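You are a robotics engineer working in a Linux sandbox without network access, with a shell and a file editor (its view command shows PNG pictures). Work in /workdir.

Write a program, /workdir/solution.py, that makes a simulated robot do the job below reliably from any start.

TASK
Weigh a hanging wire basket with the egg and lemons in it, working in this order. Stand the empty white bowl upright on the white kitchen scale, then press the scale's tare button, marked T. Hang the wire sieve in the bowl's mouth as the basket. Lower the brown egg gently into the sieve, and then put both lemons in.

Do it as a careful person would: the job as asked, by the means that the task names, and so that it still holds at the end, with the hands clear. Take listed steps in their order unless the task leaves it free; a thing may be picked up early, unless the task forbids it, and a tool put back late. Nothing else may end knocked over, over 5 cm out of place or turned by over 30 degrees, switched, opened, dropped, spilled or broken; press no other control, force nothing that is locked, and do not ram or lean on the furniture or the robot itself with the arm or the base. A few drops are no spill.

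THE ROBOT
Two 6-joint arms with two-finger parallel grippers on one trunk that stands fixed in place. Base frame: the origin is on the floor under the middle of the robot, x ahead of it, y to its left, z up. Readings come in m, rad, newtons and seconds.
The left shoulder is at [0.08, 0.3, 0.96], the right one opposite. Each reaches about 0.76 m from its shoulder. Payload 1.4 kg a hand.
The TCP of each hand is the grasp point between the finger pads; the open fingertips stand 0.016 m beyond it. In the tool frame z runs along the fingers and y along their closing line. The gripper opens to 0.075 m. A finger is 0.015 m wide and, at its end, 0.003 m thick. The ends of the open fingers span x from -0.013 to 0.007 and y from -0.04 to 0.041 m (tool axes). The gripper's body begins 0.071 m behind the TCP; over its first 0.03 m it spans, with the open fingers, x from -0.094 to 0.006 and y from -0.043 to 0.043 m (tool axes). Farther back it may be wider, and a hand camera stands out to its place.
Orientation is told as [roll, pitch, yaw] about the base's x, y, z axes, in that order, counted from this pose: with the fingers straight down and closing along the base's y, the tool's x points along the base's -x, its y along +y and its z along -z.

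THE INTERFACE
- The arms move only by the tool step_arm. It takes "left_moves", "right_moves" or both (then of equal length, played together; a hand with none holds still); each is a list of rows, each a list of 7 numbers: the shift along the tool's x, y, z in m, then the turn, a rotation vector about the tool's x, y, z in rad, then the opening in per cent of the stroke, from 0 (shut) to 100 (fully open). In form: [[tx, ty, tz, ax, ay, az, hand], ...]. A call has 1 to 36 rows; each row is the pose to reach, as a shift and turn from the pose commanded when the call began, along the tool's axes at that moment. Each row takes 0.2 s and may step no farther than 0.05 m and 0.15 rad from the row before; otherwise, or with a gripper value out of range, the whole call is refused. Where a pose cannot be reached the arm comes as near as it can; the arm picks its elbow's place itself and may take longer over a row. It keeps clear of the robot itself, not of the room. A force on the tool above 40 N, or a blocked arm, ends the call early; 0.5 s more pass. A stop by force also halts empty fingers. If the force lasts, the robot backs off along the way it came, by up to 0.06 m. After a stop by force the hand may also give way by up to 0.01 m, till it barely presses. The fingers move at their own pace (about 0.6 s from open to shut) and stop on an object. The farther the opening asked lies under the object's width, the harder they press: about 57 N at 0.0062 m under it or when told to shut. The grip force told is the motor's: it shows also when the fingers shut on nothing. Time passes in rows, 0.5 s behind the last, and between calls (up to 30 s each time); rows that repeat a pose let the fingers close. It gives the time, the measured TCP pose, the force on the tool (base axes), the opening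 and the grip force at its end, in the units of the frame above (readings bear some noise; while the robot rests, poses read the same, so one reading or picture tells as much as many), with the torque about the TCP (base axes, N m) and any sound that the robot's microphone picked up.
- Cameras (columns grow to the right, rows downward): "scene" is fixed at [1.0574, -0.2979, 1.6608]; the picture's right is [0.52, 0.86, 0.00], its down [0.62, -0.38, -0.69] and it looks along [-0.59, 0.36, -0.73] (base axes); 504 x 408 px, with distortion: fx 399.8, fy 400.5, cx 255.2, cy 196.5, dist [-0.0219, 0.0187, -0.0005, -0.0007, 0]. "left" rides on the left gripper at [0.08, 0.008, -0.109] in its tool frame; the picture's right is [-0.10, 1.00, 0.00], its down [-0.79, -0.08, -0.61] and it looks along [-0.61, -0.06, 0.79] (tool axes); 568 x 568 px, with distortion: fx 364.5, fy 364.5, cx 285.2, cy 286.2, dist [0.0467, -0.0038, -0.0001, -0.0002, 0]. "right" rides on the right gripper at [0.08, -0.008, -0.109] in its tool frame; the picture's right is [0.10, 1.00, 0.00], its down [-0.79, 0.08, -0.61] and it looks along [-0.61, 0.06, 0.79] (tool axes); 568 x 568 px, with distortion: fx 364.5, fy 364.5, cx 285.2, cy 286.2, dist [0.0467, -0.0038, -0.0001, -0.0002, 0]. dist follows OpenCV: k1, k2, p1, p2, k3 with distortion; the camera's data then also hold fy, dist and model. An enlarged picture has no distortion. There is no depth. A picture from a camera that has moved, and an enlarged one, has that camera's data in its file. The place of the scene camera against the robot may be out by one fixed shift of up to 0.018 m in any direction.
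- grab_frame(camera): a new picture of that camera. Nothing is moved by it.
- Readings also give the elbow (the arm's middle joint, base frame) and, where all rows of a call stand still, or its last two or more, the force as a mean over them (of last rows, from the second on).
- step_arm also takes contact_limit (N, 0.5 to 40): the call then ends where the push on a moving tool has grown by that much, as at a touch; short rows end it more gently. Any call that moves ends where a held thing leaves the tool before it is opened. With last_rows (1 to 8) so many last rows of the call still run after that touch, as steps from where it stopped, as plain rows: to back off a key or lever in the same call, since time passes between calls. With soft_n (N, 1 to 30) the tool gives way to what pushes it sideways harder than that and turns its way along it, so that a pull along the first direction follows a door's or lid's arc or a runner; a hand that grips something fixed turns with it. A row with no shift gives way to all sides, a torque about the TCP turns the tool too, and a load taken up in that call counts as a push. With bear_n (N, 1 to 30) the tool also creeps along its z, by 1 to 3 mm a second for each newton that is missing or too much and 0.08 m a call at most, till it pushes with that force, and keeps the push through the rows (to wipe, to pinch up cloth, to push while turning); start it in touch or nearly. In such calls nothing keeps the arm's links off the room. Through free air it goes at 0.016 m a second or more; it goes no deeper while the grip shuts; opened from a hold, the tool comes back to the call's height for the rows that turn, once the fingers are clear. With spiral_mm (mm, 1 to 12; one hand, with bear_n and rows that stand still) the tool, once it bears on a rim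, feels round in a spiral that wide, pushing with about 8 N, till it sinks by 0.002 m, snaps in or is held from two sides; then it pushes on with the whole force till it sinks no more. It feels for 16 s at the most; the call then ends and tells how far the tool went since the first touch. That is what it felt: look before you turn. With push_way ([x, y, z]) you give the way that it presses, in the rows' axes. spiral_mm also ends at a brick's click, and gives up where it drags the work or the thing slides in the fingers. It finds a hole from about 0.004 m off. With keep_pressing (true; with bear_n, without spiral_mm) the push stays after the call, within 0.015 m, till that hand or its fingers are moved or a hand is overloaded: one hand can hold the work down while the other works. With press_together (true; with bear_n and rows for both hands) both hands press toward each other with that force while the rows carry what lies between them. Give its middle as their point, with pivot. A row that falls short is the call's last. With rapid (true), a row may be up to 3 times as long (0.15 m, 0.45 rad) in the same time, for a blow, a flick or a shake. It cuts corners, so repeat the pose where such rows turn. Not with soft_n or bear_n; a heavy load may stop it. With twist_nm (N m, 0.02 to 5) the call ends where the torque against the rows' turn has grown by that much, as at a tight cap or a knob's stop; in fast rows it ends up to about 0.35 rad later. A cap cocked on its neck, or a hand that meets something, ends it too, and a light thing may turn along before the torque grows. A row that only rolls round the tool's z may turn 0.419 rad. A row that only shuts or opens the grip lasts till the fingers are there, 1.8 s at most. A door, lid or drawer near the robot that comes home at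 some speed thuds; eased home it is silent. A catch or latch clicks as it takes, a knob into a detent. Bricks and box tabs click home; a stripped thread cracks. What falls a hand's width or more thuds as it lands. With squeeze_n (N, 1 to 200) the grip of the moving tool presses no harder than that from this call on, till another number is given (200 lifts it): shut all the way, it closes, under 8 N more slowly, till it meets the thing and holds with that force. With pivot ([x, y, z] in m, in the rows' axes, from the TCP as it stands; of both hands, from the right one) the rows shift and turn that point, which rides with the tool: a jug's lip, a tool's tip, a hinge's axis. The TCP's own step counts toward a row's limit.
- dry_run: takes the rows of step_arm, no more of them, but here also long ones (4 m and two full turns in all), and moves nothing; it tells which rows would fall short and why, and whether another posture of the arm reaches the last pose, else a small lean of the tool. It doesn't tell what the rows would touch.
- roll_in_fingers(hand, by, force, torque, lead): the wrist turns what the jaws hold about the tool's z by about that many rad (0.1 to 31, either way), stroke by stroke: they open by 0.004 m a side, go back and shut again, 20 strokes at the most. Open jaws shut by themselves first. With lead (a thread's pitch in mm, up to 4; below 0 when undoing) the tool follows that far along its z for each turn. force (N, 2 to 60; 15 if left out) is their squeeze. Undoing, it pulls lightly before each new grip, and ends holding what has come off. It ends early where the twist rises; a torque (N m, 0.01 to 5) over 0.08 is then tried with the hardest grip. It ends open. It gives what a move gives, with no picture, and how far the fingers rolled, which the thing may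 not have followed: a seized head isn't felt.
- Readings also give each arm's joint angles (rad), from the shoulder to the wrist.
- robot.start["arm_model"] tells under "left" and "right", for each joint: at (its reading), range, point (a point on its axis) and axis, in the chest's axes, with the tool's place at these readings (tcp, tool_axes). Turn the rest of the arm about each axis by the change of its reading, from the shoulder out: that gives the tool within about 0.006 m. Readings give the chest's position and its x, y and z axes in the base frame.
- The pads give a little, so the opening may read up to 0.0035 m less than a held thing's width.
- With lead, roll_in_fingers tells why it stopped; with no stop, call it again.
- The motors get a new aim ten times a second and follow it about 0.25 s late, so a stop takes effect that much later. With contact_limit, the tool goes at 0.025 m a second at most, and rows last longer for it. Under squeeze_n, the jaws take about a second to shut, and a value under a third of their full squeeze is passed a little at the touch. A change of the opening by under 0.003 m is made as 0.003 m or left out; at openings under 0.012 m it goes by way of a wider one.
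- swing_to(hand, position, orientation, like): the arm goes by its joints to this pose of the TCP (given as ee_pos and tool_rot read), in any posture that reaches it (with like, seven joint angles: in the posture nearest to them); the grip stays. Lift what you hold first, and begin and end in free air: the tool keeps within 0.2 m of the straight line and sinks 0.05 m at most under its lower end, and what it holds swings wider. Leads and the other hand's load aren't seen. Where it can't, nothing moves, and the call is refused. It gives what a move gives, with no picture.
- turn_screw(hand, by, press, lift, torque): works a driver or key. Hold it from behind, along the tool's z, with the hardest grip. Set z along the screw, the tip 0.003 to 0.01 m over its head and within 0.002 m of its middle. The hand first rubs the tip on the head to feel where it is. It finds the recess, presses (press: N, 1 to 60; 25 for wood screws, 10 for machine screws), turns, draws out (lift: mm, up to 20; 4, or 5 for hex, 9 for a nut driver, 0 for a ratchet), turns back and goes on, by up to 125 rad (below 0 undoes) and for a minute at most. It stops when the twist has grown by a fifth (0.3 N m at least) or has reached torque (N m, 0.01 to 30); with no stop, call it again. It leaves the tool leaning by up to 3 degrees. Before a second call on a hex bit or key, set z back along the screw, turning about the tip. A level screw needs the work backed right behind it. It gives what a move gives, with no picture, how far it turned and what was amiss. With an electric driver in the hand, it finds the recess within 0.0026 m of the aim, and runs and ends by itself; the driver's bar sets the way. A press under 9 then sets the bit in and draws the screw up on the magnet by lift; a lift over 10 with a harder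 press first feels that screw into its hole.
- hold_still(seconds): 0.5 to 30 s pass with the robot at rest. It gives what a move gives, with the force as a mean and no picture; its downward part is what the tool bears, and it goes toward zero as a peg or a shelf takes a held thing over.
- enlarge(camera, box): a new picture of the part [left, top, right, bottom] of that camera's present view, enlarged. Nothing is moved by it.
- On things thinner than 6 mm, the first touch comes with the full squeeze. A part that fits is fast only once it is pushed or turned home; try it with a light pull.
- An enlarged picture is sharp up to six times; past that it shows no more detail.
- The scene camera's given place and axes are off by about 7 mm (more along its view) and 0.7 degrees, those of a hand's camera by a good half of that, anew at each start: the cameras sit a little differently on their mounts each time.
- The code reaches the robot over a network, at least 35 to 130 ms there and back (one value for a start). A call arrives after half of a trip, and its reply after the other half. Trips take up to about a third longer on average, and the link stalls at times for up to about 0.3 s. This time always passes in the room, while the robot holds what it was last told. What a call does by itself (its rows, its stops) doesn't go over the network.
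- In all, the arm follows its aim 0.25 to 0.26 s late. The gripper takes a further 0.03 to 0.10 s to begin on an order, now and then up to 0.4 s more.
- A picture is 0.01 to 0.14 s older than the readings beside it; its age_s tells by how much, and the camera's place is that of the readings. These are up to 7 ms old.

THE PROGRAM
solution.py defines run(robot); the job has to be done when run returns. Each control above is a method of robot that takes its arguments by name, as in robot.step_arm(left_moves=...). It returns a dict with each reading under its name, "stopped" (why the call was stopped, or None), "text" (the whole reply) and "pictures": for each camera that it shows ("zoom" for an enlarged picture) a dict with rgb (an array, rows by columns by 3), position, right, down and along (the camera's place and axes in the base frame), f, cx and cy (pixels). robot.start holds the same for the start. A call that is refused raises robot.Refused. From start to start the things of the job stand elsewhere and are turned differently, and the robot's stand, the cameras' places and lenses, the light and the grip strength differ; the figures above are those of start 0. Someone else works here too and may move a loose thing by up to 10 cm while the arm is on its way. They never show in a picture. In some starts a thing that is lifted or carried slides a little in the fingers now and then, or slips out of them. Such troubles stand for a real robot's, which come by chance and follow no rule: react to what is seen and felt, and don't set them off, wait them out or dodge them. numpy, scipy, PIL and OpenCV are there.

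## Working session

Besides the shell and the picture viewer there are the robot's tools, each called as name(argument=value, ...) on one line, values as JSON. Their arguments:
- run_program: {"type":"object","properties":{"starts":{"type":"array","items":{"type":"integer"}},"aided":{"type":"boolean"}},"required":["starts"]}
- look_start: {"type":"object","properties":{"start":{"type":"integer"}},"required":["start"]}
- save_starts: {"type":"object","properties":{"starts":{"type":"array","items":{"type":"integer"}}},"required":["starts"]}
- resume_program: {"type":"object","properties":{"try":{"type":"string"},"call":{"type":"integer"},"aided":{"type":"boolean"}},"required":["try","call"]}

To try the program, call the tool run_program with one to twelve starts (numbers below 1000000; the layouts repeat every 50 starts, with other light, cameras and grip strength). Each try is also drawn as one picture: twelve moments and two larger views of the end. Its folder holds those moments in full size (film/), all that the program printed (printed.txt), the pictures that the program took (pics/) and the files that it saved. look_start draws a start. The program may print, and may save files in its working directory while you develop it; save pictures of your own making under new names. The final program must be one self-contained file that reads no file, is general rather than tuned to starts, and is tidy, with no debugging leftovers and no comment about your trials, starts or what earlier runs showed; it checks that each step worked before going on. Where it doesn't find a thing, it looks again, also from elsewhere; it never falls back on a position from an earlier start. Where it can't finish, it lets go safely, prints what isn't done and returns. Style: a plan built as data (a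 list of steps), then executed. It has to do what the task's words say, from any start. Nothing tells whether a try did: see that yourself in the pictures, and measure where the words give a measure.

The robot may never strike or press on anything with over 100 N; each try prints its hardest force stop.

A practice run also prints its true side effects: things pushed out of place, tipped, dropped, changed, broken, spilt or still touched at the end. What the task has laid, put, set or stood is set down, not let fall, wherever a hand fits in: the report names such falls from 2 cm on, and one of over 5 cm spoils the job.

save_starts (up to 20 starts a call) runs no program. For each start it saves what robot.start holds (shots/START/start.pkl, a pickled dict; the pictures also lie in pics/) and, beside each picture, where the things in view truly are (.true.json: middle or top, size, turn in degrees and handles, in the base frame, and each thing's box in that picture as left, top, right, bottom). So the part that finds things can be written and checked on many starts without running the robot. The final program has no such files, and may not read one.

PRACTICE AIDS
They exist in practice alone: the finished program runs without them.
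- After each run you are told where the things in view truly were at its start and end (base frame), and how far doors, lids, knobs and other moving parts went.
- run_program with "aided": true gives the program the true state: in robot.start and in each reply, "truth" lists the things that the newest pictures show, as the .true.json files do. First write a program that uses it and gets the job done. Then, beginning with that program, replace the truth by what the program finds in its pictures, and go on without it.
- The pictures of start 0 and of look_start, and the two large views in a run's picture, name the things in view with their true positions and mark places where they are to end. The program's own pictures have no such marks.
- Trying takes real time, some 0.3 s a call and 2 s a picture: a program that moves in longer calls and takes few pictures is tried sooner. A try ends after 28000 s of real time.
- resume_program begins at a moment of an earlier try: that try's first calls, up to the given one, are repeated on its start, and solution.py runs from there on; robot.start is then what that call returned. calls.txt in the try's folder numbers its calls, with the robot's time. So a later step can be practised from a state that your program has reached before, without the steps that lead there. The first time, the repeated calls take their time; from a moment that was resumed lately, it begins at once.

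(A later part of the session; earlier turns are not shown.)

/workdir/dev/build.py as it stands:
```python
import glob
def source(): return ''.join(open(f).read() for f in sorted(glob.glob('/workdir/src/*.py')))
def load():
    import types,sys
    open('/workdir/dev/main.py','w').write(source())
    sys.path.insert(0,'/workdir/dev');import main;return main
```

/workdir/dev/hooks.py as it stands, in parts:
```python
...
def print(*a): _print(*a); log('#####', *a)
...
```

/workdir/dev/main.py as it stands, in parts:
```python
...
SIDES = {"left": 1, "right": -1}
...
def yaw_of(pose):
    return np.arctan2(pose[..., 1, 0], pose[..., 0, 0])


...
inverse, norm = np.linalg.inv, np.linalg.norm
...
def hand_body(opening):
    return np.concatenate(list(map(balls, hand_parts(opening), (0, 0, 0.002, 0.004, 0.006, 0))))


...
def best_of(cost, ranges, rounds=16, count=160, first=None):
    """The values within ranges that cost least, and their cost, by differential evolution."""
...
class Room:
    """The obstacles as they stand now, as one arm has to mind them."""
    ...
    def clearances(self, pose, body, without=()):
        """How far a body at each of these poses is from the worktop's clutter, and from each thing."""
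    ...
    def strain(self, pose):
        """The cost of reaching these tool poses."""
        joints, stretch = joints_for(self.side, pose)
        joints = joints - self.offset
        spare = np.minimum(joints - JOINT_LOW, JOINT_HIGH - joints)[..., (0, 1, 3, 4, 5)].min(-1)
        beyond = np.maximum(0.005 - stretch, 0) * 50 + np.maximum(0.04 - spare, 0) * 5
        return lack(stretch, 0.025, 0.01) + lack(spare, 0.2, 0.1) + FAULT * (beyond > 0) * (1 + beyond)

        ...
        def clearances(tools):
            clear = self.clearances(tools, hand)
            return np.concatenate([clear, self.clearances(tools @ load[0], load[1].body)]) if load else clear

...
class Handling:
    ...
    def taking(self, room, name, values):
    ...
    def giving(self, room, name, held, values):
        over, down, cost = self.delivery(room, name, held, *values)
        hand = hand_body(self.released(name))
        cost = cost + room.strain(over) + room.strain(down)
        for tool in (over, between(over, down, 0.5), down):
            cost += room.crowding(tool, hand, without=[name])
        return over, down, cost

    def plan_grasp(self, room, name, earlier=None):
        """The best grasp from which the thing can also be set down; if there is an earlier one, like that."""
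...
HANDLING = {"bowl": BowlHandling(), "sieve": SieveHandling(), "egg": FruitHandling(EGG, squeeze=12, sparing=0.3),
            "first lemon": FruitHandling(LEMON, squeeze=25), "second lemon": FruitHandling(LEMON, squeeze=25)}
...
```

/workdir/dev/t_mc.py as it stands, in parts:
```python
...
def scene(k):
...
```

```bash
cd /workdir; cat src/c_vision.py src/d_world.py
```

```text
# ---------------------------------------------------------------- pictures

class View:
    """One picture, with what is needed to measure in it."""

    def __init__(self, source, picture, white):
        self.source, self.picture = source, picture
        rgb = np.float32(picture["rgb"]) / np.float32(white)
        self.colour = rgb / (rgb.sum(-1, keepdims=True) + 12)
        red, green, blue = np.moveaxis(self.colour, -1, 0)
        yellow = cv2.GaussianBlur(green - blue, (0, 0), 0.7)
        near_yellow = np.maximum(cv2.dilate(yellow, np.ones((5, 5))) - 0.13, 0)
        self.channels = {"grey": np.log(rgb.mean(-1) + 10),
                         "yellow": 4 * np.clip(yellow, 0.09, 0.2),
                         "brown": 6 * np.clip(red - green - near_yellow, 0.02, 0.085)}
        self.hidden = np.zeros(rgb.shape[:2], np.uint8)
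        self.told = camera_pose(picture)

    def pixels(self, points):
        """Where points of the camera's frame show."""
        depth = np.maximum(points[..., 2], 1e-3)
        x, y = points[..., 0] / depth, points[..., 1] / depth
        k1, k2, p1, p2, k3 = self.picture.get("dist", np.zeros(5))
        r2 = np.minimum(x * x + y * y, 2.5)
        gain = 1 + r2 * (k1 + r2 * (k2 + r2 * k3))
        x, y = x * gain + 2 * p1 * x * y + p2 * (r2 + 2 * x * x), y * gain + p1 * (r2 + 2 * y * y) + 2 * p2 * x * y
        f = self.picture["f"]
        pixels = np.stack([f * x + self.picture["cx"], self.picture.get("fy", f) * y + self.picture["cy"]], -1)
        return np.clip(pixels, -5000, 5000)

    def hide(self, points, border):
        """Mask out a convex body, given by points of the camera's frame."""
        points = points[points[:, 2] > 0.01]
        if len(points) > 2:
            hull = cv2.convexHull(np.int32(self.pixels(points)))
            cv2.fillConvexPoly(self.hidden, hull, 1)
            cv2.polylines(self.hidden, [hull], True, 1, 2 * border)

    def shows(self, pixels):
        return sample(self.hidden, pixels, order=0, outside=1) == 0


def camera_pose(picture):
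    pose = shift(*picture["position"])
    pose[:3, :3] = Rotation.from_matrix(np.c_[picture["right"], picture["down"], picture["along"]]).as_matrix()
    return pose


def sample(image, pixels, order=1, outside=None):
    return map_coordinates(image, [pixels[..., 1], pixels[..., 0]], order=order,
                           mode="nearest" if outside is None else "constant", cval=outside or 0)


def white_of(view, camera):
    """The camera's colour cast, taken from the grey worktop."""
    top = block((0.42, -0.35, COUNTER), (0.85, 0.35, COUNTER), (60, 90, 1))
    pixels = view.pixels(place(inverse(camera), top))
    column, row = np.int32(pixels[view.shows(pixels)]).T
    colour = np.median(view.colour[row, column], axis=0) if len(row) > 100 else np.ones(3)
    return colour / colour.mean()


def scan(view, camera, shape, guess, span, count):
    """The likeliest poses of a shape near a guess, from edges in the picture laid flat at its height."""
    cell, eye, level = 0.002, camera[:3, 3], guess[2, 3] + shape.height
    templates = []
    for yaw in (np.arange(0, shape.period, shape.yaw_step) + shape.period / 2) % shape.period - shape.period / 2:
        pose = nudged(guess, np.r_[0, 0, 0, 0, 0, yaw])
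        points, kinds = shape.outline((inverse(pose) @ camera)[:3, 3])
        rays = place(pose, points) - eye
        flat = (eye + rays * (level - eye[2]) / np.minimum(rays[..., 2:], -0.01) - guess[:3, 3]) @ (1, 1j, 0)
        templates.append((pose, flat[:, 2] / cell, np.exp(1j * np.angle(flat[:, -1] - flat[:, 0])) / 1j, kinds))
    half = int(min(max(np.abs(spots).max() for _, spots, _, _ in templates), 200)) + 2
    rows, columns = (int(reach / cell) + half for reach in span)
    ground = np.dstack([*np.mgrid[-rows:rows + 1, -columns:columns + 1] * cell + guess[:2, 3, None, None],
                        np.full((2 * rows + 1, 2 * columns + 1), level)])
    pixels = view.pixels(place(inverse(camera), ground))
    grey = shape.channel == "grey"
    blur = max(0.5, 0.4 * cell * view.picture["f"] / norm(guess[:3, 3] - eye))
    image = sample(cv2.GaussianBlur(view.channels[shape.channel], (0, 0), blur), pixels)
    down, across = np.gradient(cv2.GaussianBlur(image, (0, 0), 0.5))
    slope = -(down + 1j * across) * cv2.erode(np.uint8(view.shows(pixels)), np.ones((3, 3)))
    slope /= np.sqrt(cv2.GaussianBlur(np.abs(slope) ** 2, (0, 0), 2.5)) + (0.005 if grey else 0.1)
    lines = slope * np.exp(1j * np.angle(slope)) * grey
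    field = cv2.GaussianBlur(np.float32(np.dstack([slope.real, slope.imag, lines.real, lines.imag])), (0, 0), 1)
    scores = []
    for _, spots, normals, kinds in templates:
        steps, wires = 0.8 * normals * kinds * (kinds != EITHER), normals ** 2
        template = np.zeros((2 * half + 1, 2 * half + 1, 4), np.float32)
        at = np.clip(np.int32(np.round([spots.real, spots.imag])) + half, 0, 2 * half)
        np.add.at(template, tuple(at), np.c_[steps.real, steps.imag, wires.real, wires.imag])
        scores.append(cv2.matchTemplate(field, template, cv2.TM_CCORR))
    scores, found = np.array(scores), []
    for _ in range(count):
        turn, row, column = np.unravel_index(scores.argmax(), scores.shape)
        found.append(moved(templates[turn][0], np.array([row + half - rows, column + half - columns, 0]) * cell))
        turns = np.arange(turn - 3, turn + 4) % len(templates)
        scores[turns, max(row - 18, 0):row + 19, max(column - 18, 0):column + 19] = -np.inf
    return found


def edge_offsets(view, image, pixels, normals, kinds, wire_width, reach):
    """How far along each stroke's normal the picture has the edge, and whether it has one."""
    steps = np.arange(-reach - 4, reach + 4.1, 0.5)
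    probes = pixels[:, :, None] + steps[:, None] * normals[:, None, None]
    slopes = -2 * gaussian_filter1d(sample(image, probes), 1.5, axis=2, order=1)
    slope, texture = slopes.mean(1), 0.5 * gaussian_filter1d(slopes.std(1), 2, axis=1)
    window = np.exp(-0.5 * ((steps[:, None] - steps) / np.clip(wire_width, 1, 8)[:, None, None]) ** 2)
    ridge = np.einsum("sij,sj->si", window, np.abs(slope) - texture) / window[:, len(steps) // 2].sum(1, keepdims=True)
    kinds = kinds[:, None]
    response = np.where(kinds == WIRE, ridge, np.where(kinds == EITHER, np.abs(slope), slope * kinds) - texture)
    response *= view.shows(probes[:, 2])
    liking = np.tanh(response / 0.1) * np.exp(-0.5 * (steps / reach) ** 2)
    peak = (response[:, 1:-1] > response[:, :-2]) & (response[:, 1:-1] >= response[:, 2:])
    at = np.argmax(np.where(peak, liking[:, 1:-1], -1), axis=1) + 1
    before, top, after = (response[np.arange(len(at)), at + k] for k in (-1, 0, 1))
    offsets = steps[at] + 0.25 * np.clip((before - after) / np.minimum(before - 2 * top + after, -1e-9), -1, 1)
    return offsets, (top > 0.008) & peak.any(1)


@dataclass
class Sighting:
    """A thing's pose in a camera's frame. root @ gap(true pose, relative) should equal target."""
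    view: View
    relative: np.ndarray
    root: np.ndarray
    target: np.ndarray
    shown: float                # the share of the outline that nothing hides
    match: float                # the share of that which the picture bears out
    guess: np.ndarray = None    # the pose in the base frame from which it was traced


def trace(view, shape, relative, covariance, reach, blocked=None):
    """Draw a shape's outline onto the picture's edges, beginning reach pixels around a guess."""
    start, prior, f = relative, inverse(covariance), view.picture["f"]
    image = view.channels[shape.channel]
    for reach in np.geomspace(max(reach, 3), 2.5, 7):
        points, kinds = shape.outline(inverse(relative)[:3, 3])
        points = place(relative, points)
        pixels, middle = view.pixels(points), points[:, 2]
        along = pixels[:, -1] - pixels[:, 0]
        normals = along[:, ::-1] * (-1, 1) / (norm(along, axis=1, keepdims=True) + 1e-9)
        depth = np.maximum(middle[:, 2], 0.01)
        shown = view.shows(pixels).all(1)
        if blocked:
            shown &= ~blocked(middle)
        offsets, found = edge_offsets(view, image, pixels, normals, kinds, WIRE_RADIUS * f / depth, reach)
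        pull = np.c_[normals, -(normals * middle[:, :2]).sum(1) / depth] * (f / depth)[:, None]
        slopes = np.c_[pull, np.cross(middle - relative[:3, 3], pull)]
        noise = np.hypot(0.5, 0.6 * shape.slack * f / depth)
        step = np.zeros(6)
        for _ in range(4):
            misses = offsets - slopes @ step
            weights = (found & shown) / (1 + (misses / np.maximum(noise, reach / 3)) ** 2) ** 2 / (2 * noise) ** 2
            information = slopes.T @ (weights[:, None] * slopes)
            evidence = slopes.T @ (weights * offsets)
            step = np.linalg.solve(information + prior, evidence + prior @ gap(start, relative))
        relative = nudged(relative, step)
    agrees = found & shown & (np.abs(offsets - slopes @ step) < 1.8 * noise)
    values, vectors = np.linalg.eigh(information)
    root = np.sqrt(np.maximum(values, 1e-6))[:, None] * vectors.T
    target = np.linalg.solve(root.T, evidence - information @ step)
    unknown = np.diag(np.r_[[shape.slack] * 3, [0.004] * 3] ** 2)
    unknown[:3, :3] += np.outer(relative[:3, 3], relative[:3, 3]) * (0.5 * shape.slack / shape.size) ** 2
    soften = inverse(np.linalg.cholesky(np.eye(6) + root @ unknown @ root.T))
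    return Sighting(view, relative, soften @ root, soften @ target, shown.mean(), agrees.sum() / max(shown.sum(), 1))


# ---------------------------------------------------------------- the estimate

SAG = 0.25 * DEG                                # the part of a joint's error that changes with posture


def read_pose(reply, side):
    pose = shift(*reply[side + "_ee_pos"])
    pose[:3, :3] = Rotation.from_euler("xyz", reply[side + "_tool_rot"]).as_matrix()
    return pose @ spin(Y, np.pi)


def spread_of(across, up, tilt, turn):
    return np.array([across, across, up, tilt, tilt, turn])


class World:
    """A Kalman filter over the things' poses and the errors of the cameras and joints.

    A thing's pose is kept in the base frame, or in the tool's frame while a hand holds it.
    """

    def __init__(self, start):
        spreads = {"scene": spread_of(0.012, 0.012, 0.8 * DEG, 0.8 * DEG)}
        for side in SIDES:
            spreads[side, "offset"] = np.full(6, 2 * DEG)
            spreads[side, "sag"] = np.full(6, SAG)
            spreads[side, "mount"] = spread_of(0.005, 0.005, 0.4 * DEG, 0.4 * DEG)
        self.errors = {key: np.zeros(6) for key in spreads}
        spreads.update({name: np.ones(6) for name in THINGS})
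        self.slot = {key: slice(6 * k, 6 * k + 6) for k, key in enumerate(spreads)}
        self.covariance = np.diag(np.concatenate(list(spreads.values())) ** 2)
        self.mounts = {side: inverse(read_pose(start, side)) @ camera_pose(start["pictures"][side]) for side in SIDES}
        self.readings, self.openings = {}, {}
        self.poses, self.holders, self.spreads = {}, {}, {}
        self.origins = {}                       # where each thing stood when it was last picked up
        self.note(start)

    def note(self, reply):
        """Take in the arms' readings."""
        for side in SIDES:
            self.note_tool(side, read_pose(reply, side))
            self.openings[side] = reply[side + "_grip_width"]

    def note_tool(self, side, reading):
        joints = joints_for(side, reading)[0]
        kept = np.exp(-norm(joints - self.readings.get(side, joints)) / 0.8)
        self.errors[side, "sag"] *= kept
        self.loosen((side, "sag"), kept, np.full(6, SAG) * np.sqrt(1 - kept ** 2))
        self.readings[side] = joints

    def loosen(self, key, kept, spread):
        slot = self.slot[key]
        self.covariance[slot] *= kept
        self.covariance[:, slot] *= kept
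        self.covariance[slot, slot] += np.diag(spread ** 2)

    def put(self, name, pose, spread, holder=None):
        """Begin anew with a thing that has come to rest, or into a hand, at about this pose."""
        self.poses[name] = inverse(self.tool(holder)) @ pose if holder else pose
        self.holders[name], self.spreads[name] = holder, spread
        self.loosen(name, 0, spread)
        if holder:
            slot, pivot = self.slot[name], lever(self.poses[name][:3, 3])
            self.covariance[slot, slot] = pivot @ self.covariance[slot, slot] @ pivot.T

    def forget(self, name):
        for table in (self.poses, self.holders):
            table.pop(name, None)

    def offset(self, side):
        return self.errors[side, "offset"] + self.errors[side, "sag"]

    def joints(self, side):
        return self.readings[side] + self.offset(side)

    def tool(self, side):
        return tool_at(side, self.joints(side))

    def pose(self, name):
        holder = self.holders[name]
        return self.tool(holder) @ self.poses[name] if holder else self.poses[name]

    def mount(self, side):
        return nudged(self.mounts[side], self.errors[side, "mount"])

    def camera(self, view):
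        if view.source == "scene":
            return nudged(view.told, self.errors["scene"])
        return self.tool(view.source) @ self.mount(view.source)

    def slopes(self, key, side, point):
        """The twist at a point per change of the state: of its part key, carried by an arm or not."""
        slopes = np.zeros((6, len(self.covariance)))
        slopes[:, self.slot[key]] = both(self.tool(side)) if side else np.eye(6)
        if side:
            frames = links(side, self.joints(side))
            columns = [np.r_[np.cross(frame[:3, axis], point - frame[:3, 3]), frame[:3, axis]]
                       for frame, axis in zip(frames, JOINT_AXES)]
            slopes[:, self.slot[side, "offset"]] = slopes[:, self.slot[side, "sag"]] = np.transpose(columns)
        return slopes

    def expect(self, view, name):
        """A thing's pose in the frame of a view's camera, and its slopes. No name means the camera's own hand."""
        side = view.source if view.source in SIDES else None
        camera = self.camera(view)
        pose = self.pose(name) if name else self.tool(side)
        of_camera = self.slopes((side, "mount") if side else "scene", side, camera[:3, 3])
        of_thing = self.slopes(name or (side, "sag"), self.holders[name] if name else side, pose[:3, 3])
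        return inverse(camera) @ pose, both(camera).T @ (of_thing - lever(pose[:3, 3] - camera[:3, 3]) @ of_camera)

    def doubt(self, view, name):
        slopes = self.expect(view, name)[1]
        return slopes @ self.covariance @ slopes.T

    def weigh(self, sighting, name):
        """What is new in a sighting, its slopes, and the inverse of its covariance."""
        relative, slopes = self.expect(sighting.view, name)
        slopes = sighting.root @ slopes
        news = sighting.target - sighting.root @ gap(relative, sighting.relative)
        return news, slopes, inverse(slopes @ self.covariance @ slopes.T + np.eye(6))

    def surprise(self, sighting, name):
        news, _, weight = self.weigh(sighting, name)
        return np.sqrt(news @ weight @ news)

    def learn(self, sighting, name):
        applied = np.zeros(len(self.covariance))
        for _ in range(3):
            news, slopes, weight = self.weigh(sighting, name)
            gain = self.covariance @ slopes.T @ weight
            step = gain @ (news + slopes @ applied) - applied
            applied += step
            for key in self.errors:
                self.errors[key] += step[self.slot[key]]
            for key in self.poses:
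                self.poses[key] = nudged(self.poses[key], step[self.slot[key]])
        covariance = self.covariance - gain @ slopes @ self.covariance
        self.covariance = (covariance + covariance.T) / 2
```

```bash
cd /workdir; cat src/e_eyes.py; cat dev/t_mc.py; cat dev/mk.sh dev/faults.py dev/fault_hook.py; cat dev/dg.py
```

```text
# ---------------------------------------------------------------- looking

class Eyes:
    """Takes pictures and keeps the world's estimate in line with them."""

    def __init__(self, robot, world):
        self.robot, self.world, self.whites = robot, world, {}
        self.overview = View("scene", robot.start["pictures"]["scene"], np.ones(3))
        self.known_to_scene = set()             # a repeat of these from the fixed camera tells nothing new
        for side in SIDES:
            view = View(side, robot.start["pictures"][side], np.ones(3))
            fingers = trace(view, Fingers(world.openings[side]), world.expect(view, None)[0],
                            world.doubt(view, None), reach=30)
            if fingers.match > Fingers.fair:
                world.learn(fingers, None)

    def view(self, source, picture):
        """A picture made ready: the colour cast taken out and the robot masked."""
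        world = self.world
        view = View(source, picture, self.whites.get(source, np.ones(3)))
        to_camera = inverse(world.camera(view))
        for side in SIDES:
            parts = [place(world.tool(side), part) for part in hand_parts(world.openings[side])]
            for part in parts[:3] if side == source else parts + link_parts(side, world.joints(side)):
                points = place(to_camera, part)
                view.hide(points, int((0.002 if side == source else 0.006) * picture["f"] / norm(points.mean(0))))
        if source in self.whites:
            return view
        self.whites[source] = white_of(view, world.camera(view))
        return self.view(source, picture)

    def take(self, source):
        picture = self.robot.grab_frame(camera=source)["pictures"][source]
        if source in SIDES:
            self.world.note_tool(source, camera_pose(picture) @ inverse(self.world.mounts[source]))
        return self.view(source, picture)

    def close_up(self, name, size):
        """The scene camera's enlarged view of a thing's place; None if that is hidden or out of sight."""
        shape, whole = THINGS[name], np.array(self.overview.hidden.shape[::-1])
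        relative = inverse(self.world.camera(self.overview)) @ self.world.pose(name)
        around = place(relative, np.r_[ring(size / 2, shape.height), ring(size / 4, shape.height)])
        if self.view("scene", self.overview.picture).shows(self.overview.pixels(around)).mean() < 0.15:
            return None
        point = around.mean(0)
        half = whole * np.clip(size * self.overview.picture["f"] / point[2] / whole[1], 0.085, 0.5)
        middle = np.clip(self.overview.pixels(point), half, whole - half)
        box = [int(edge) for edge in (*(middle - half), *(middle + half))]
        return self.view("scene", self.robot.enlarge(camera="scene", box=box)["pictures"]["zoom"])

    def blocked(self, name, camera, points):
        """Which points of a thing, given in a camera's frame, lie behind another thing or before its twin."""
        hidden = np.zeros(len(points), bool)
        for other in self.world.poses.keys() - {name}:
            nearer = np.arange(-0.1 if THINGS[other] is THINGS[name] else 0.008, 0.25, 0.005)[:, None, None]
            rays = points * (1 - np.minimum(nearer / norm(points, axis=1, keepdims=True), 1))
            hidden |= THINGS[other].distance(place(inverse(self.world.pose(other)) @ camera, rays)).min(0) < 0.002
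        return hidden

    def fit(self, view, name, guess, covariance, reach):
        """Trace a thing from a guess that is right within reach. A wrong colour counts as no match."""
        shape, camera = THINGS[name], self.world.camera(view)
        relative = inverse(camera) @ guess
        sighting = trace(view, shape, relative, covariance, min(reach * view.picture["f"] / norm(relative[:3, 3]), 40),
                         lambda points: self.blocked(name, camera, points))
        patch = place(sighting.relative, shape.patch)
        pixels = view.pixels(patch)
        column, row = np.int32(pixels[view.shows(pixels) & ~self.blocked(name, camera, patch)]).T
        if len(row) and not shape.colour_fits(np.median(view.colour[row, column], axis=0)):
            sighting.match = 0.0
        if not len(row) and isinstance(shape, Fruit):
            sighting.shown = 0.0
        sighting.guess = guess
        return sighting

    def play(self, view, spread):
        """The covariance in a camera's frame of a pose that has this spread in the base frame."""
        turn = both(self.world.camera(view))
        return turn.T @ np.diag(np.minimum(spread, spread_of(0.008, 0.015, 0.3, 0.3)) ** 2) @ turn

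    def is_taken(self, name, pose):
        """Whether another thing is known to be at this pose."""
        return any(norm((self.world.pose(other) - pose)[:3, 3]) < 0.035 and THINGS[other].height == THINGS[name].height
                   for other in self.world.poses if other != name)

    def is_steep(self, view, name, pose):
        """Whether a view looks down on a thing enough to tell from its outline where it stands."""
        eye = (inverse(pose) @ self.world.camera(view))[:3, 3]
        return eye[2] - THINGS[name].height > THINGS[name].steep * np.hypot(*eye[:2])

    def candidates(self, view, name, guess, span):
        """Poses to try for a thing. A held one can only have turned about the closing line or sunk in the fingers."""
        shape, holder = THINGS[name], self.world.holders.get(name)
        if holder:
            tool = self.world.tool(holder)
            turned = tool @ spin(Y, np.arange(-42, 43, 6) * DEG) @ inverse(tool) @ guess
            return np.r_[turned, moved(turned, -0.01 * UP)]
        leanings = [shift(*guess[:2, 3], COUNTER) @ leaning for leaning in shape.leanings if guess[2, 3] < COUNTER + 0.02]
        poses = np.concatenate([scan(view, self.world.camera(view), shape, pose, span, 6) for pose in (guess, *leanings)])
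        return [pose for pose in poses if self.is_steep(view, name, pose) and not self.is_taken(name, pose)]

    def search(self, view, name, guess, span, spread):
        """The best sighting of a thing within span of a guess, if there is a fair one."""
        shape, covariance = THINGS[name], self.play(view, np.maximum(spread, spread_of(0, 0.012, 2 * DEG, 0)))
        sightings = [self.fit(view, name, pose, covariance, 0.006) for pose in self.candidates(view, name, guess, span)]
        return max((sighting for sighting in sightings if sighting.shown > shape.telling and sighting.match > shape.fair),
                   key=lambda sighting: sighting.match + 0.2 * sighting.shown, default=None)

    def put(self, name, pose, spread, holder=None):
        self.world.put(name, pose, spread, holder)
        self.known_to_scene.discard(name)

    def accept(self, name, sighting):
        """Learn from a sighting. One that doesn't agree with the estimate means that the thing has moved."""
        world = self.world
        if world.surprise(sighting, name) > 5:
            self.put(name, sighting.guess, world.spreads[name], world.holders[name])
        if sighting.view.source != "scene" or name not in self.known_to_scene:
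            world.learn(sighting, name)
        if sighting.view.source == "scene":
            self.known_to_scene.add(name)

    def refit(self, view, name):
        """Trace a thing from where it is thought to be; None if too little of it shows."""
        pose, doubt = self.world.pose(name), self.world.doubt(view, name)
        play = self.play(view, np.minimum(self.world.spreads[name], spread_of(0.002, 0.002, 0.03, 0.03)))
        best = self.fit(view, name, pose, doubt + play, 0.004)
        if best.match < 0.9 and best.shown > 0:
            wide = self.fit(view, name, pose, doubt + play, np.clip(2.5 * np.sqrt(doubt[0, 0] + doubt[1, 1]), 0.009, 0.03))
            best = wide if wide.match > best.match else best
        return best if best.shown > 0.85 * THINGS[name].telling else None

    def glance(self, name, view):
        """Whether a view plainly shows a thing where it was; if so, learn from it."""
        sighting = self.refit(view, name)
        plain = bool(sighting) and sighting.match > THINGS[name].sure and self.world.surprise(sighting, name) < 4
        if plain:
            self.accept(name, sighting)
        return plain

    def look(self, name, hand_view=None):
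        """Bring a thing up to date with a hand's picture and the scene camera.

        Gives the share of its outline that the better view bears out, or None if its place is hidden.
        """
        world, shape, pose = self.world, THINGS[name], self.world.pose(name)
        if hand_view and self.is_steep(hand_view, name, pose) and name in self.known_to_scene:
            if self.glance(name, hand_view):
                return 1.0
        views = list(filter(None, (self.close_up(name, 1.15 * shape.size), hand_view)))
        sightings = list(filter(None, (self.refit(view, name) for view in views)))
        best = max((sighting.match for sighting in sightings), default=None)
        trusted = max((sighting.match for sighting in sightings if self.is_steep(sighting.view, name, pose)), default=best)
        if sightings and trusted < shape.sure:
            span = np.minimum(2 * world.spreads[name][:2], 0.13)
            for view in filter(None, (self.close_up(name, shape.size + span[0]), not world.holders[name] and hand_view)):
                other = self.search(view, name, pose, span, world.spreads[name])
                if other and other.match > trusted + 0.1:
                    self.accept(name, other)
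                    views, best = [view for view in views if view.source != other.view.source], other.match
                    break
        for view in views:
            sighting = self.refit(view, name)
            if sighting and sighting.match > max(shape.fair, (best or 0) - 0.25):
                self.accept(name, sighting)
        return best

    def digits(self, view):
        """How many digits the scale's display shows in a view; None if it can't be made out."""
        sighting = self.refit(view, "scale")
        if not sighting or sighting.match < SCALE.fair:
            return None
        field = block((-0.009, -0.028, 0), (0.009, 0.028, 0), (37, 113, 1))
        points = place(sighting.relative @ SCALE.display, field)
        pixels = view.pixels(points)
        if not view.shows(pixels).all() or self.blocked("scale", self.world.camera(view), points[::20]).any():
            return None
        grey = sample(view.channels["grey"], pixels).reshape(113, 37)
        ink = np.percentile(grey, 85, axis=1) - np.percentile(grey, 5, axis=1)
        inked = np.flatnonzero(ink > max(0.5 * np.percentile(ink, 90), 0.15))
        return round((np.ptp(inked) * 0.0005 - 0.02) / 0.0105) if len(inked) else None
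"t_mc.py name count [seed]: move a thing at random by up to 10 cm and plan its grasp"
import build;M=build.load()
from main import *
import pickle,lib,json,time,glob,tt,sys
from multiprocessing import Pool
np.set_printoptions(suppress=True,linewidth=170,precision=0)
n=sys.argv[1]
def points(name,P):
    s=THINGS[name]
    b=np.r_[s.wall.body,balls(s.edges[0][56::2,2],.002)] if name=='sieve' else s.body
    return place(P,b[:,:3]),b[:,3]
def scene(k):
    rng=np.random.default_rng(k)
    while True:
        s=rng.integers(20);d=pickle.load(open(f'/workdir/shots/{s}/start.pkl','rb'))
        T=tt.true_poses(json.load(open(glob.glob(f'/workdir/shots/{s}/pics/*scene.true.json')[0]))['things'])
        if len(T)<6: continue
        W=World(d)
        for m in T:W.put(m,T[m],np.ones(6)*.001)
        for m,h in HANDLING.items():
            if m==n or m=='first lemon' and n=='second lemon' and 0:break
            W.origins[m]=W.poses[m];W.poses[m]=moved(h.seat(W.poses),{'bowl':(-.01,0,0),'sieve':(0,0,0),'egg':(.028,.01,0),'first lemon':(0,-.028,0)}[m])
        a=rng.uniform(0,6.3);v=rng.uniform(.03,.1)*np.array([np.cos(a),np.sin(a),0]);P=moved(T[n],v)
        P=shift(*P[:2,3],COUNTER)@spin(Z,yaw_of(P)+rng.normal()*.1)@(SIEVE.leanings[1] if n=='sieve' else THINGS[n].stance)
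        p,r=points(n,P)
        if P[0,3]-.03<T['scale'][0,3]-.215:continue
        if all((THINGS[m].distance(place(inverse(W.poses[m]),p))-r).min()>.003 for m in T if m!=n):break
    W.poses[n]=P;return s,v,W
def one(k):
    s,v,W=scene(k);h=HANDLING[n]
    R={side:h.plan_grasp(Room(W,side),n) for side in SIDES};side=min(R,key=lambda k:R[k][1]);g=R[side]
    c=Room(W,side).clearance(g.tool,hand_body(h.opening))
    return f"{k} s{s} by{v[:2]*100} {side[0]} {g.price:.0f} t{180-np.degrees(tilt_of(g.tool)):.0f} c{c*1e3:.0f}"+(' FAIL' if g.price>FAULT else '')+(f' {g.values*100}' if n=='sieve' else '')
if __name__=='__main__':
    k0=int(sys.argv[3]) if sys.argv[3:] else 0
    for l in Pool(2).imap(one,range(k0,k0+int(sys.argv[2]))): print(l,flush=True)
#!/bin/bash
cd /workdir; cat src/*.py > dev/main.py
if [ "$1" = final ]; then cp dev/main.py solution.py; else cat dev/main.py dev/hooks.py dev/fault_hook.py > solution.py; fi
python3 -m py_compile solution.py && wc -l solution.py
"faults.py layout=name:phase:share ... : write the dev hook that forces a drop"
import sys,json,glob
T={}
for a in sys.argv[1:]:
    s,f=a.split('=');n,p,x=f.split(':')
    th=json.load(open(glob.glob(f'/workdir/shots/{int(s)%50}/pics/*scene.true.json')[0]))['things']
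    key=round(sum(t['centre'][0]+3*t['centre'][1] for t in th if t['name']=='lemon'),3)
    T[key]=({'l1':'first lemon','l2':'second lemon'}.get(n,n),p,float(x))
open('/workdir/dev/fault_hook.py','w').write('FAULTS = %r\n'%T+'''
@wrap(Arm, 'follow')
def _(f, s, way, pace):
    if 'fault' not in STATE:
        key = sum(l[0] + 3 * l[1] for l in STATE['truth'].get('lemons', []))
        STATE['fault'] = next((v for k, v in FAULTS.items() if abs(k - key) < .0025), None)
    F = STATE['fault']
    if not F or s.load != F[0] or (F[1] == 'carry') != (pace == CARRYING and len(way) > 20): return f(s, way, pace)
    STATE['fault'] = None
    f(s, way[:max(int(F[2] * len(way)), 2)], pace)
    if F[1] == 'lift': f(s, np.array([s.world.joints(s.side), way[-1]]), pace)
    print('FORCED DROP', F, s.world.pose(s.load)[:3, 3] * 1e3)
    w = min(s.world.openings[s.side] + .012, .075) / .075 * 100
    rep = s.robot.step_arm(**{s.side + '_moves': [[0] * 6 + [w]] * 4})
    rep = s.robot.step_arm(**{s.side + '_moves': [[0] * 6 + [0]] * 4})
    s.world.note(rep); s.world.forget(s.load)
    raise Setback('left the tool (forced)')
''' if T else '')
print(T)
"digest of runs: dg.py 011 [starts]"
import sys,glob,re,pickle,numpy as np
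np.set_printoptions(suppress=True,precision=0)
for d in sorted(glob.glob(f'/workdir/runs/{sys.argv[1]}_start*'),key=lambda d:int(d.split('start')[1])):
    if sys.argv[2:] and d.split('start')[1] not in sys.argv[2:]: continue
    L=open(d+'/log.txt').read().split('\n');o=[]
    for k,l in enumerate(L):
        c=l[1:4].strip()
        if 'setback' in l or 'not done' in l or 'Error' in l: o.append(f'{c}:'+l.split('#####')[-1].strip()[:90])
        m=re.search(r'look ([a-z ]+) (None|[\d.]+) \[',l)
        if m and (m[2]=='None' or float(m[2])<.7): o.append(f"{c}:{m[1].replace(' lemon','')}{'*' if 'held' in l else ''}={m[2]}")
        if 'heard' in l and 'click' not in l: o.append(f'{c}:'+l.split('heard')[1][3:50])
    clr=[min(map(int,m)) for m in re.findall(r'clr (-?\d+)/(-?\d+)','\n'.join(L))]
    rel=[l.split('release ')[1] for l in L if 'release ' in l]
    print(d.split('/')[-1],L[-2][1:11],'path',min(clr,default=0),'|',' | '.join(rel),'\n    ','; '.join(o))
```

```bash
cd /workdir; python3 dev/faults.py; dev/mk.sh; cd dev; nproc; time python3 t_mc.py bowl 24; time python3 t_mc.py egg 24
```

```text
{}
1793 solution.py
2
0 s17 by[-0.  3.] l 29 t42 c8
1 s9 by[ 4. -1.] l 33 t56 c11
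2 s16 by[-3.  8.] l 29 t44 c16
3 s16 by[1. 9.] l 29 t42 c16
4 s18 by[-4. -4.] l 30 t42 c8
5 s13 by[ 2. -6.] l 6 t38 c17
6 s8 by[-3.  5.] l 8 t40 c9
7 s18 by[ 7. -5.] l 33 t51 c14
8 s14 by[ 5. -0.] l 10 t41 c16
9 s8 by[-2.  7.] l 8 t40 c17
10 s15 by[2. 8.] l 9 t47 c15
11 s2 by[6. 8.] l 10 t40 c17
12 s12 by[ 4. -1.] l 32 t48 c14
13 s17 by[9. 4.] l 32 t47 c15
14 s16 by[-4. -5.] l 29 t42 c16
15 s18 by[ 2. -5.] l 31 t46 c15
16 s10 by[-3.  2.] l 4 t28 c17
17 s14 by[4. 6.] l 9 t41 c16
18 s7 by[ 7. -1.] l 32 t52 c13
19 s11 by[ 4. -2.] l 5 t31 c16
20 s17 by[-4.  1.] l 29 t42 c16
21 s6 by[-6. -5.] l 7 t39 c17
22 s15 by[1. 3.] l 10 t46 c8
23 s0 by[-2. -3.] l 8 t32 c16
0 s17 by[-0.  3.] r 23 t17 c6
1 s9 by[ 4. -1.] r 18 t21 c6
2 s16 by[-3.  8.] r 29 t31 c3
3 s1 by[5. 3.] r 17 t21 c6
4 s18 by[-4. -4.] r 22 t11 c7
5 s13 by[ 2. -6.] r 16 t13 c6
6 s8 by[-3.  5.] r 17 t15 c6
7 s18 by[ 7. -5.] r 23 t25 c6
8 s14 by[ 5. -0.] r 18 t17 c6
9 s8 by[-2.  7.] r 17 t29 c6
10 s19 by[-4. -0.] r 17 t9 c7
11 s10 by[ 7. -2.] r 17 t17 c6
12 s12 by[ 4. -1.] r 23 t25 c6
13 s17 by[ 5. -7.] r 23 t26 c6
14 s16 by[-4. -5.] r 22 t12 c6
15 s18 by[ 2. -5.] r 23 t18 c6
16 s10 by[-3.  2.] r 16 t8 c7
17 s12 by[-0. -3.] r 22 t16 c6
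18 s17 by[-1. -5.] r 22 t14 c6
19 s11 by[ 4. -2.] r 17 t10 c6
20 s17 by[-4.  1.] r 22 t13 c6
21 s18 by[ 7. -2.] r 24 t32 c6
22 s15 by[1. 3.] r 17 t12 c6
23 s0 by[-2. -3.] r 17 t9 c6
real	1m19.750s
user	2m11.416s
sys	0m3.952s

real	1m56.865s
user	3m27.946s
sys	0m3.650s
```

```bash
cd /workdir/dev; time python3 t_mc.py "first lemon" 20; time python3 t_mc.py "second lemon" 20 100
```

```text
0 s17 by[-0.  3.] l 39 t18 c8
1 s8 by[-5. -1.] l 37 t18 c8
2 s8 by[-3.  3.] l 38 t18 c8
3 s16 by[1. 9.] l 39 t18 c8
4 s19 by[3. 7.] l 37 t18 c8
5 s13 by[ 2. -6.] r 35 t29 c7
6 s8 by[-3.  5.] l 36 t18 c8
7 s9 by[ 2. -6.] l 55 t42 c7
8 s14 by[ 5. -0.] l 38 t30 c7
9 s8 by[-2.  7.] l 36 t18 c8
10 s16 by[6. 7.] l 40 t19 c7
11 s2 by[6. 8.] l 39 t27 c7
12 s13 by[ 7. -5.] l 36 t12 c7
13 s17 by[9. 4.] l 40 t23 c8
14 s14 by[7. 3.] l 38 t25 c8
15 s13 by[-4. -2.] l 34 t15 c7
16 s11 by[-2. -2.] l 33 t18 c8
17 s14 by[4. 6.] l 37 t21 c7
18 s17 by[-1. -5.] l 39 t23 c8
19 s11 by[ 4. -2.] l 34 t26 c8
100 s15 by[-4. -3.] l 42 t15 c7
101 s6 by[-5.  7.] l 40 t18 c8
102 s3 by[-2. -6.] l 43 t18 c8
103 s11 by[1. 4.] l 36 t18 c8
104 s14 by[-2. -4.] l 42 t18 c8
105 s5 by[ 4. -0.] l 46 t18 c8
106 s10 by[4. 1.] l 38 t18 c8
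107 s12 by[-4.  0.] l 42 t21 c7
108 s0 by[-3. -3.] l 39 t18 c8
109 s11 by[ 5. -7.] l 37 t18 c8
110 s18 by[1. 9.] l 44 t24 c7
111 s9 by[3. 6.] l 50 t18 c8
112 s3 by[ 5. -7.] l 44 t27 c8
113 s5 by[2. 3.] l 46 t18 c8
114 s3 by[4. 5.] l 44 t24 c8
115 s14 by[4. 0.] l 43 t21 c8
116 s4 by[ 7. -7.] l 50 t23 c8
117 s2 by[4. 6.] l 40 t19 c7
118 s7 by[ 5. -2.] l 44 t18 c8
119 s8 by[-1. -9.] l 41 t18 c8
real	1m57.500s
user	3m43.679s
sys	0m4.014s

real	1m28.762s
user	2m52.368s
sys	0m3.055s
```

```bash
cd /workdir/dev; cat > t_mc2.py <<'E'
import sys
sys.argv=['x','sieve']+sys.argv[1:]
from t_mc import *
def one2(k):
    s,v,W=scene(k);h=HANDLING['sieve'];out=f'{k} s{s} by {v[:2]*100} sieve {W.poses["sieve"][:2,3]*1e3} yaw {np.degrees(yaw_of(W.poses["sieve"])):.0f} bowl {W.poses["bowl"][:2,3]*1e3} egg {W.poses["egg"][:2,3]*1e3}\n'
    for side in SIDES:
        room=Room(W,side)
        # taking alone
        v1,c1=best_of(lambda *x:h.taking(room,'sieve',x)[1],h.grasp_ranges)
        g=h.plan_grasp(room,'sieve')
        t=h.taking(room,'sieve',g.values[:2]);gv=h.giving(room,'sieve',inverse(t[0])@room.poses['sieve'],g.values[2:])
        cl=room.clearances(g.tool,hand_body(h.opening))
        out+=f'   {side} alone {v1*100} {c1:.0f} | both {g.values*100} take {t[1]:.0f} give {gv[2]:.0f} strain over {room.strain(gv[0]):.0f} down {room.strain(gv[1]):.0f} clear {cl*1e3}\n'
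    return out
if __name__=='__main__':
    for l in Pool(2).imap(one2,map(int,sys.argv[2:])): print(l,end='')
E
python3 t_mc2.py 0 9 21 22
```

```text
0 s12 by [ 4. -9.] sieve [ 758. -276.] yaw 7 bowl [618.  10.] egg [ 470. -140.]
   left alone [-13.  14.] 47425 | both [-12.  24. -47. -12. -42.] take 48126 give 2278 strain over 0 down 2248 clear [-28.  94.  94.  13.  94.  94.  94.]
   right alone [-13.  13.] 1725 | both [-12.  14.  50. -12. -44.] take 1811 give 4203 strain over 2 down 4178 clear [-13.  94.  94.  13.  94.  94.  94.]
9 s17 by [-2. -9.] sieve [ 701. -282.] yaw 2 bowl [618.  10.] egg [ 470. -140.]
   left alone [-13.  24.] 35702 | both [-13.  24. -47. -12. -35.] take 35705 give 2285 strain over 0 down 2259 clear [ 2. 94. 94. 13. 94. 94. 94.]
   right alone [-14.  11.] 5 | both [-13.  24.  52. -12. -38.] take 28 give 2630 strain over 0 down 2606 clear [ 2. 94. 94. 13. 94. 94. 94.]
21 s6 by [-6. -5.] sieve [ 608. -290.] yaw 10 bowl [568. -40.] egg [ 420. -190.]
   left alone [-12.  10.] 37697 | both [-12.  10. -58. -12. -45.] take 37700 give 3812 strain over 0 down 3789 clear [ 3. 94. 94. 13. 70. 94. 94.]
   right alone [-14.  -2.] 4 | both [-12.  10.  47. -12. -34.] take 18 give 1640 strain over 0 down 1618 clear [ 3. 94. 94. 13. 70. 94. 94.]
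22 s7 by [-10.   2.] sieve [ 624. -166.] yaw 5 bowl [618.  10.] egg [ 470. -140.]
   left alone [-12.  30.] 18307 | both [-12.  46. -69.  -4. -31.] take 18837 give 12 strain over 0 down 2 clear [ 20.  94.  76.  13. -10.  94.  94.]
   right alone [-17.   0.] 11 | both [-17.   3.  56. -12. -44.] take 26 give 3874 strain over 0 down 3847 clear [ 3. 94. 89. 13.  1. 94. 94.]
```

```bash
cd /workdir; python3 - <<'E'
from PIL import Image
import glob
ims=[Image.open(glob.glob(f'shots/{s}/pics/*scene.png')[0]) for s in (0,3,6,7,9,12,14,17,19)]
W,H=ims[0].size
m=Image.new('RGB',(W*3,H*3))
for k,i in enumerate(ims): m.paste(i,(k%3*W,k//3*H))
m.save('view/a.png')
E
```

```text
(no output)
```

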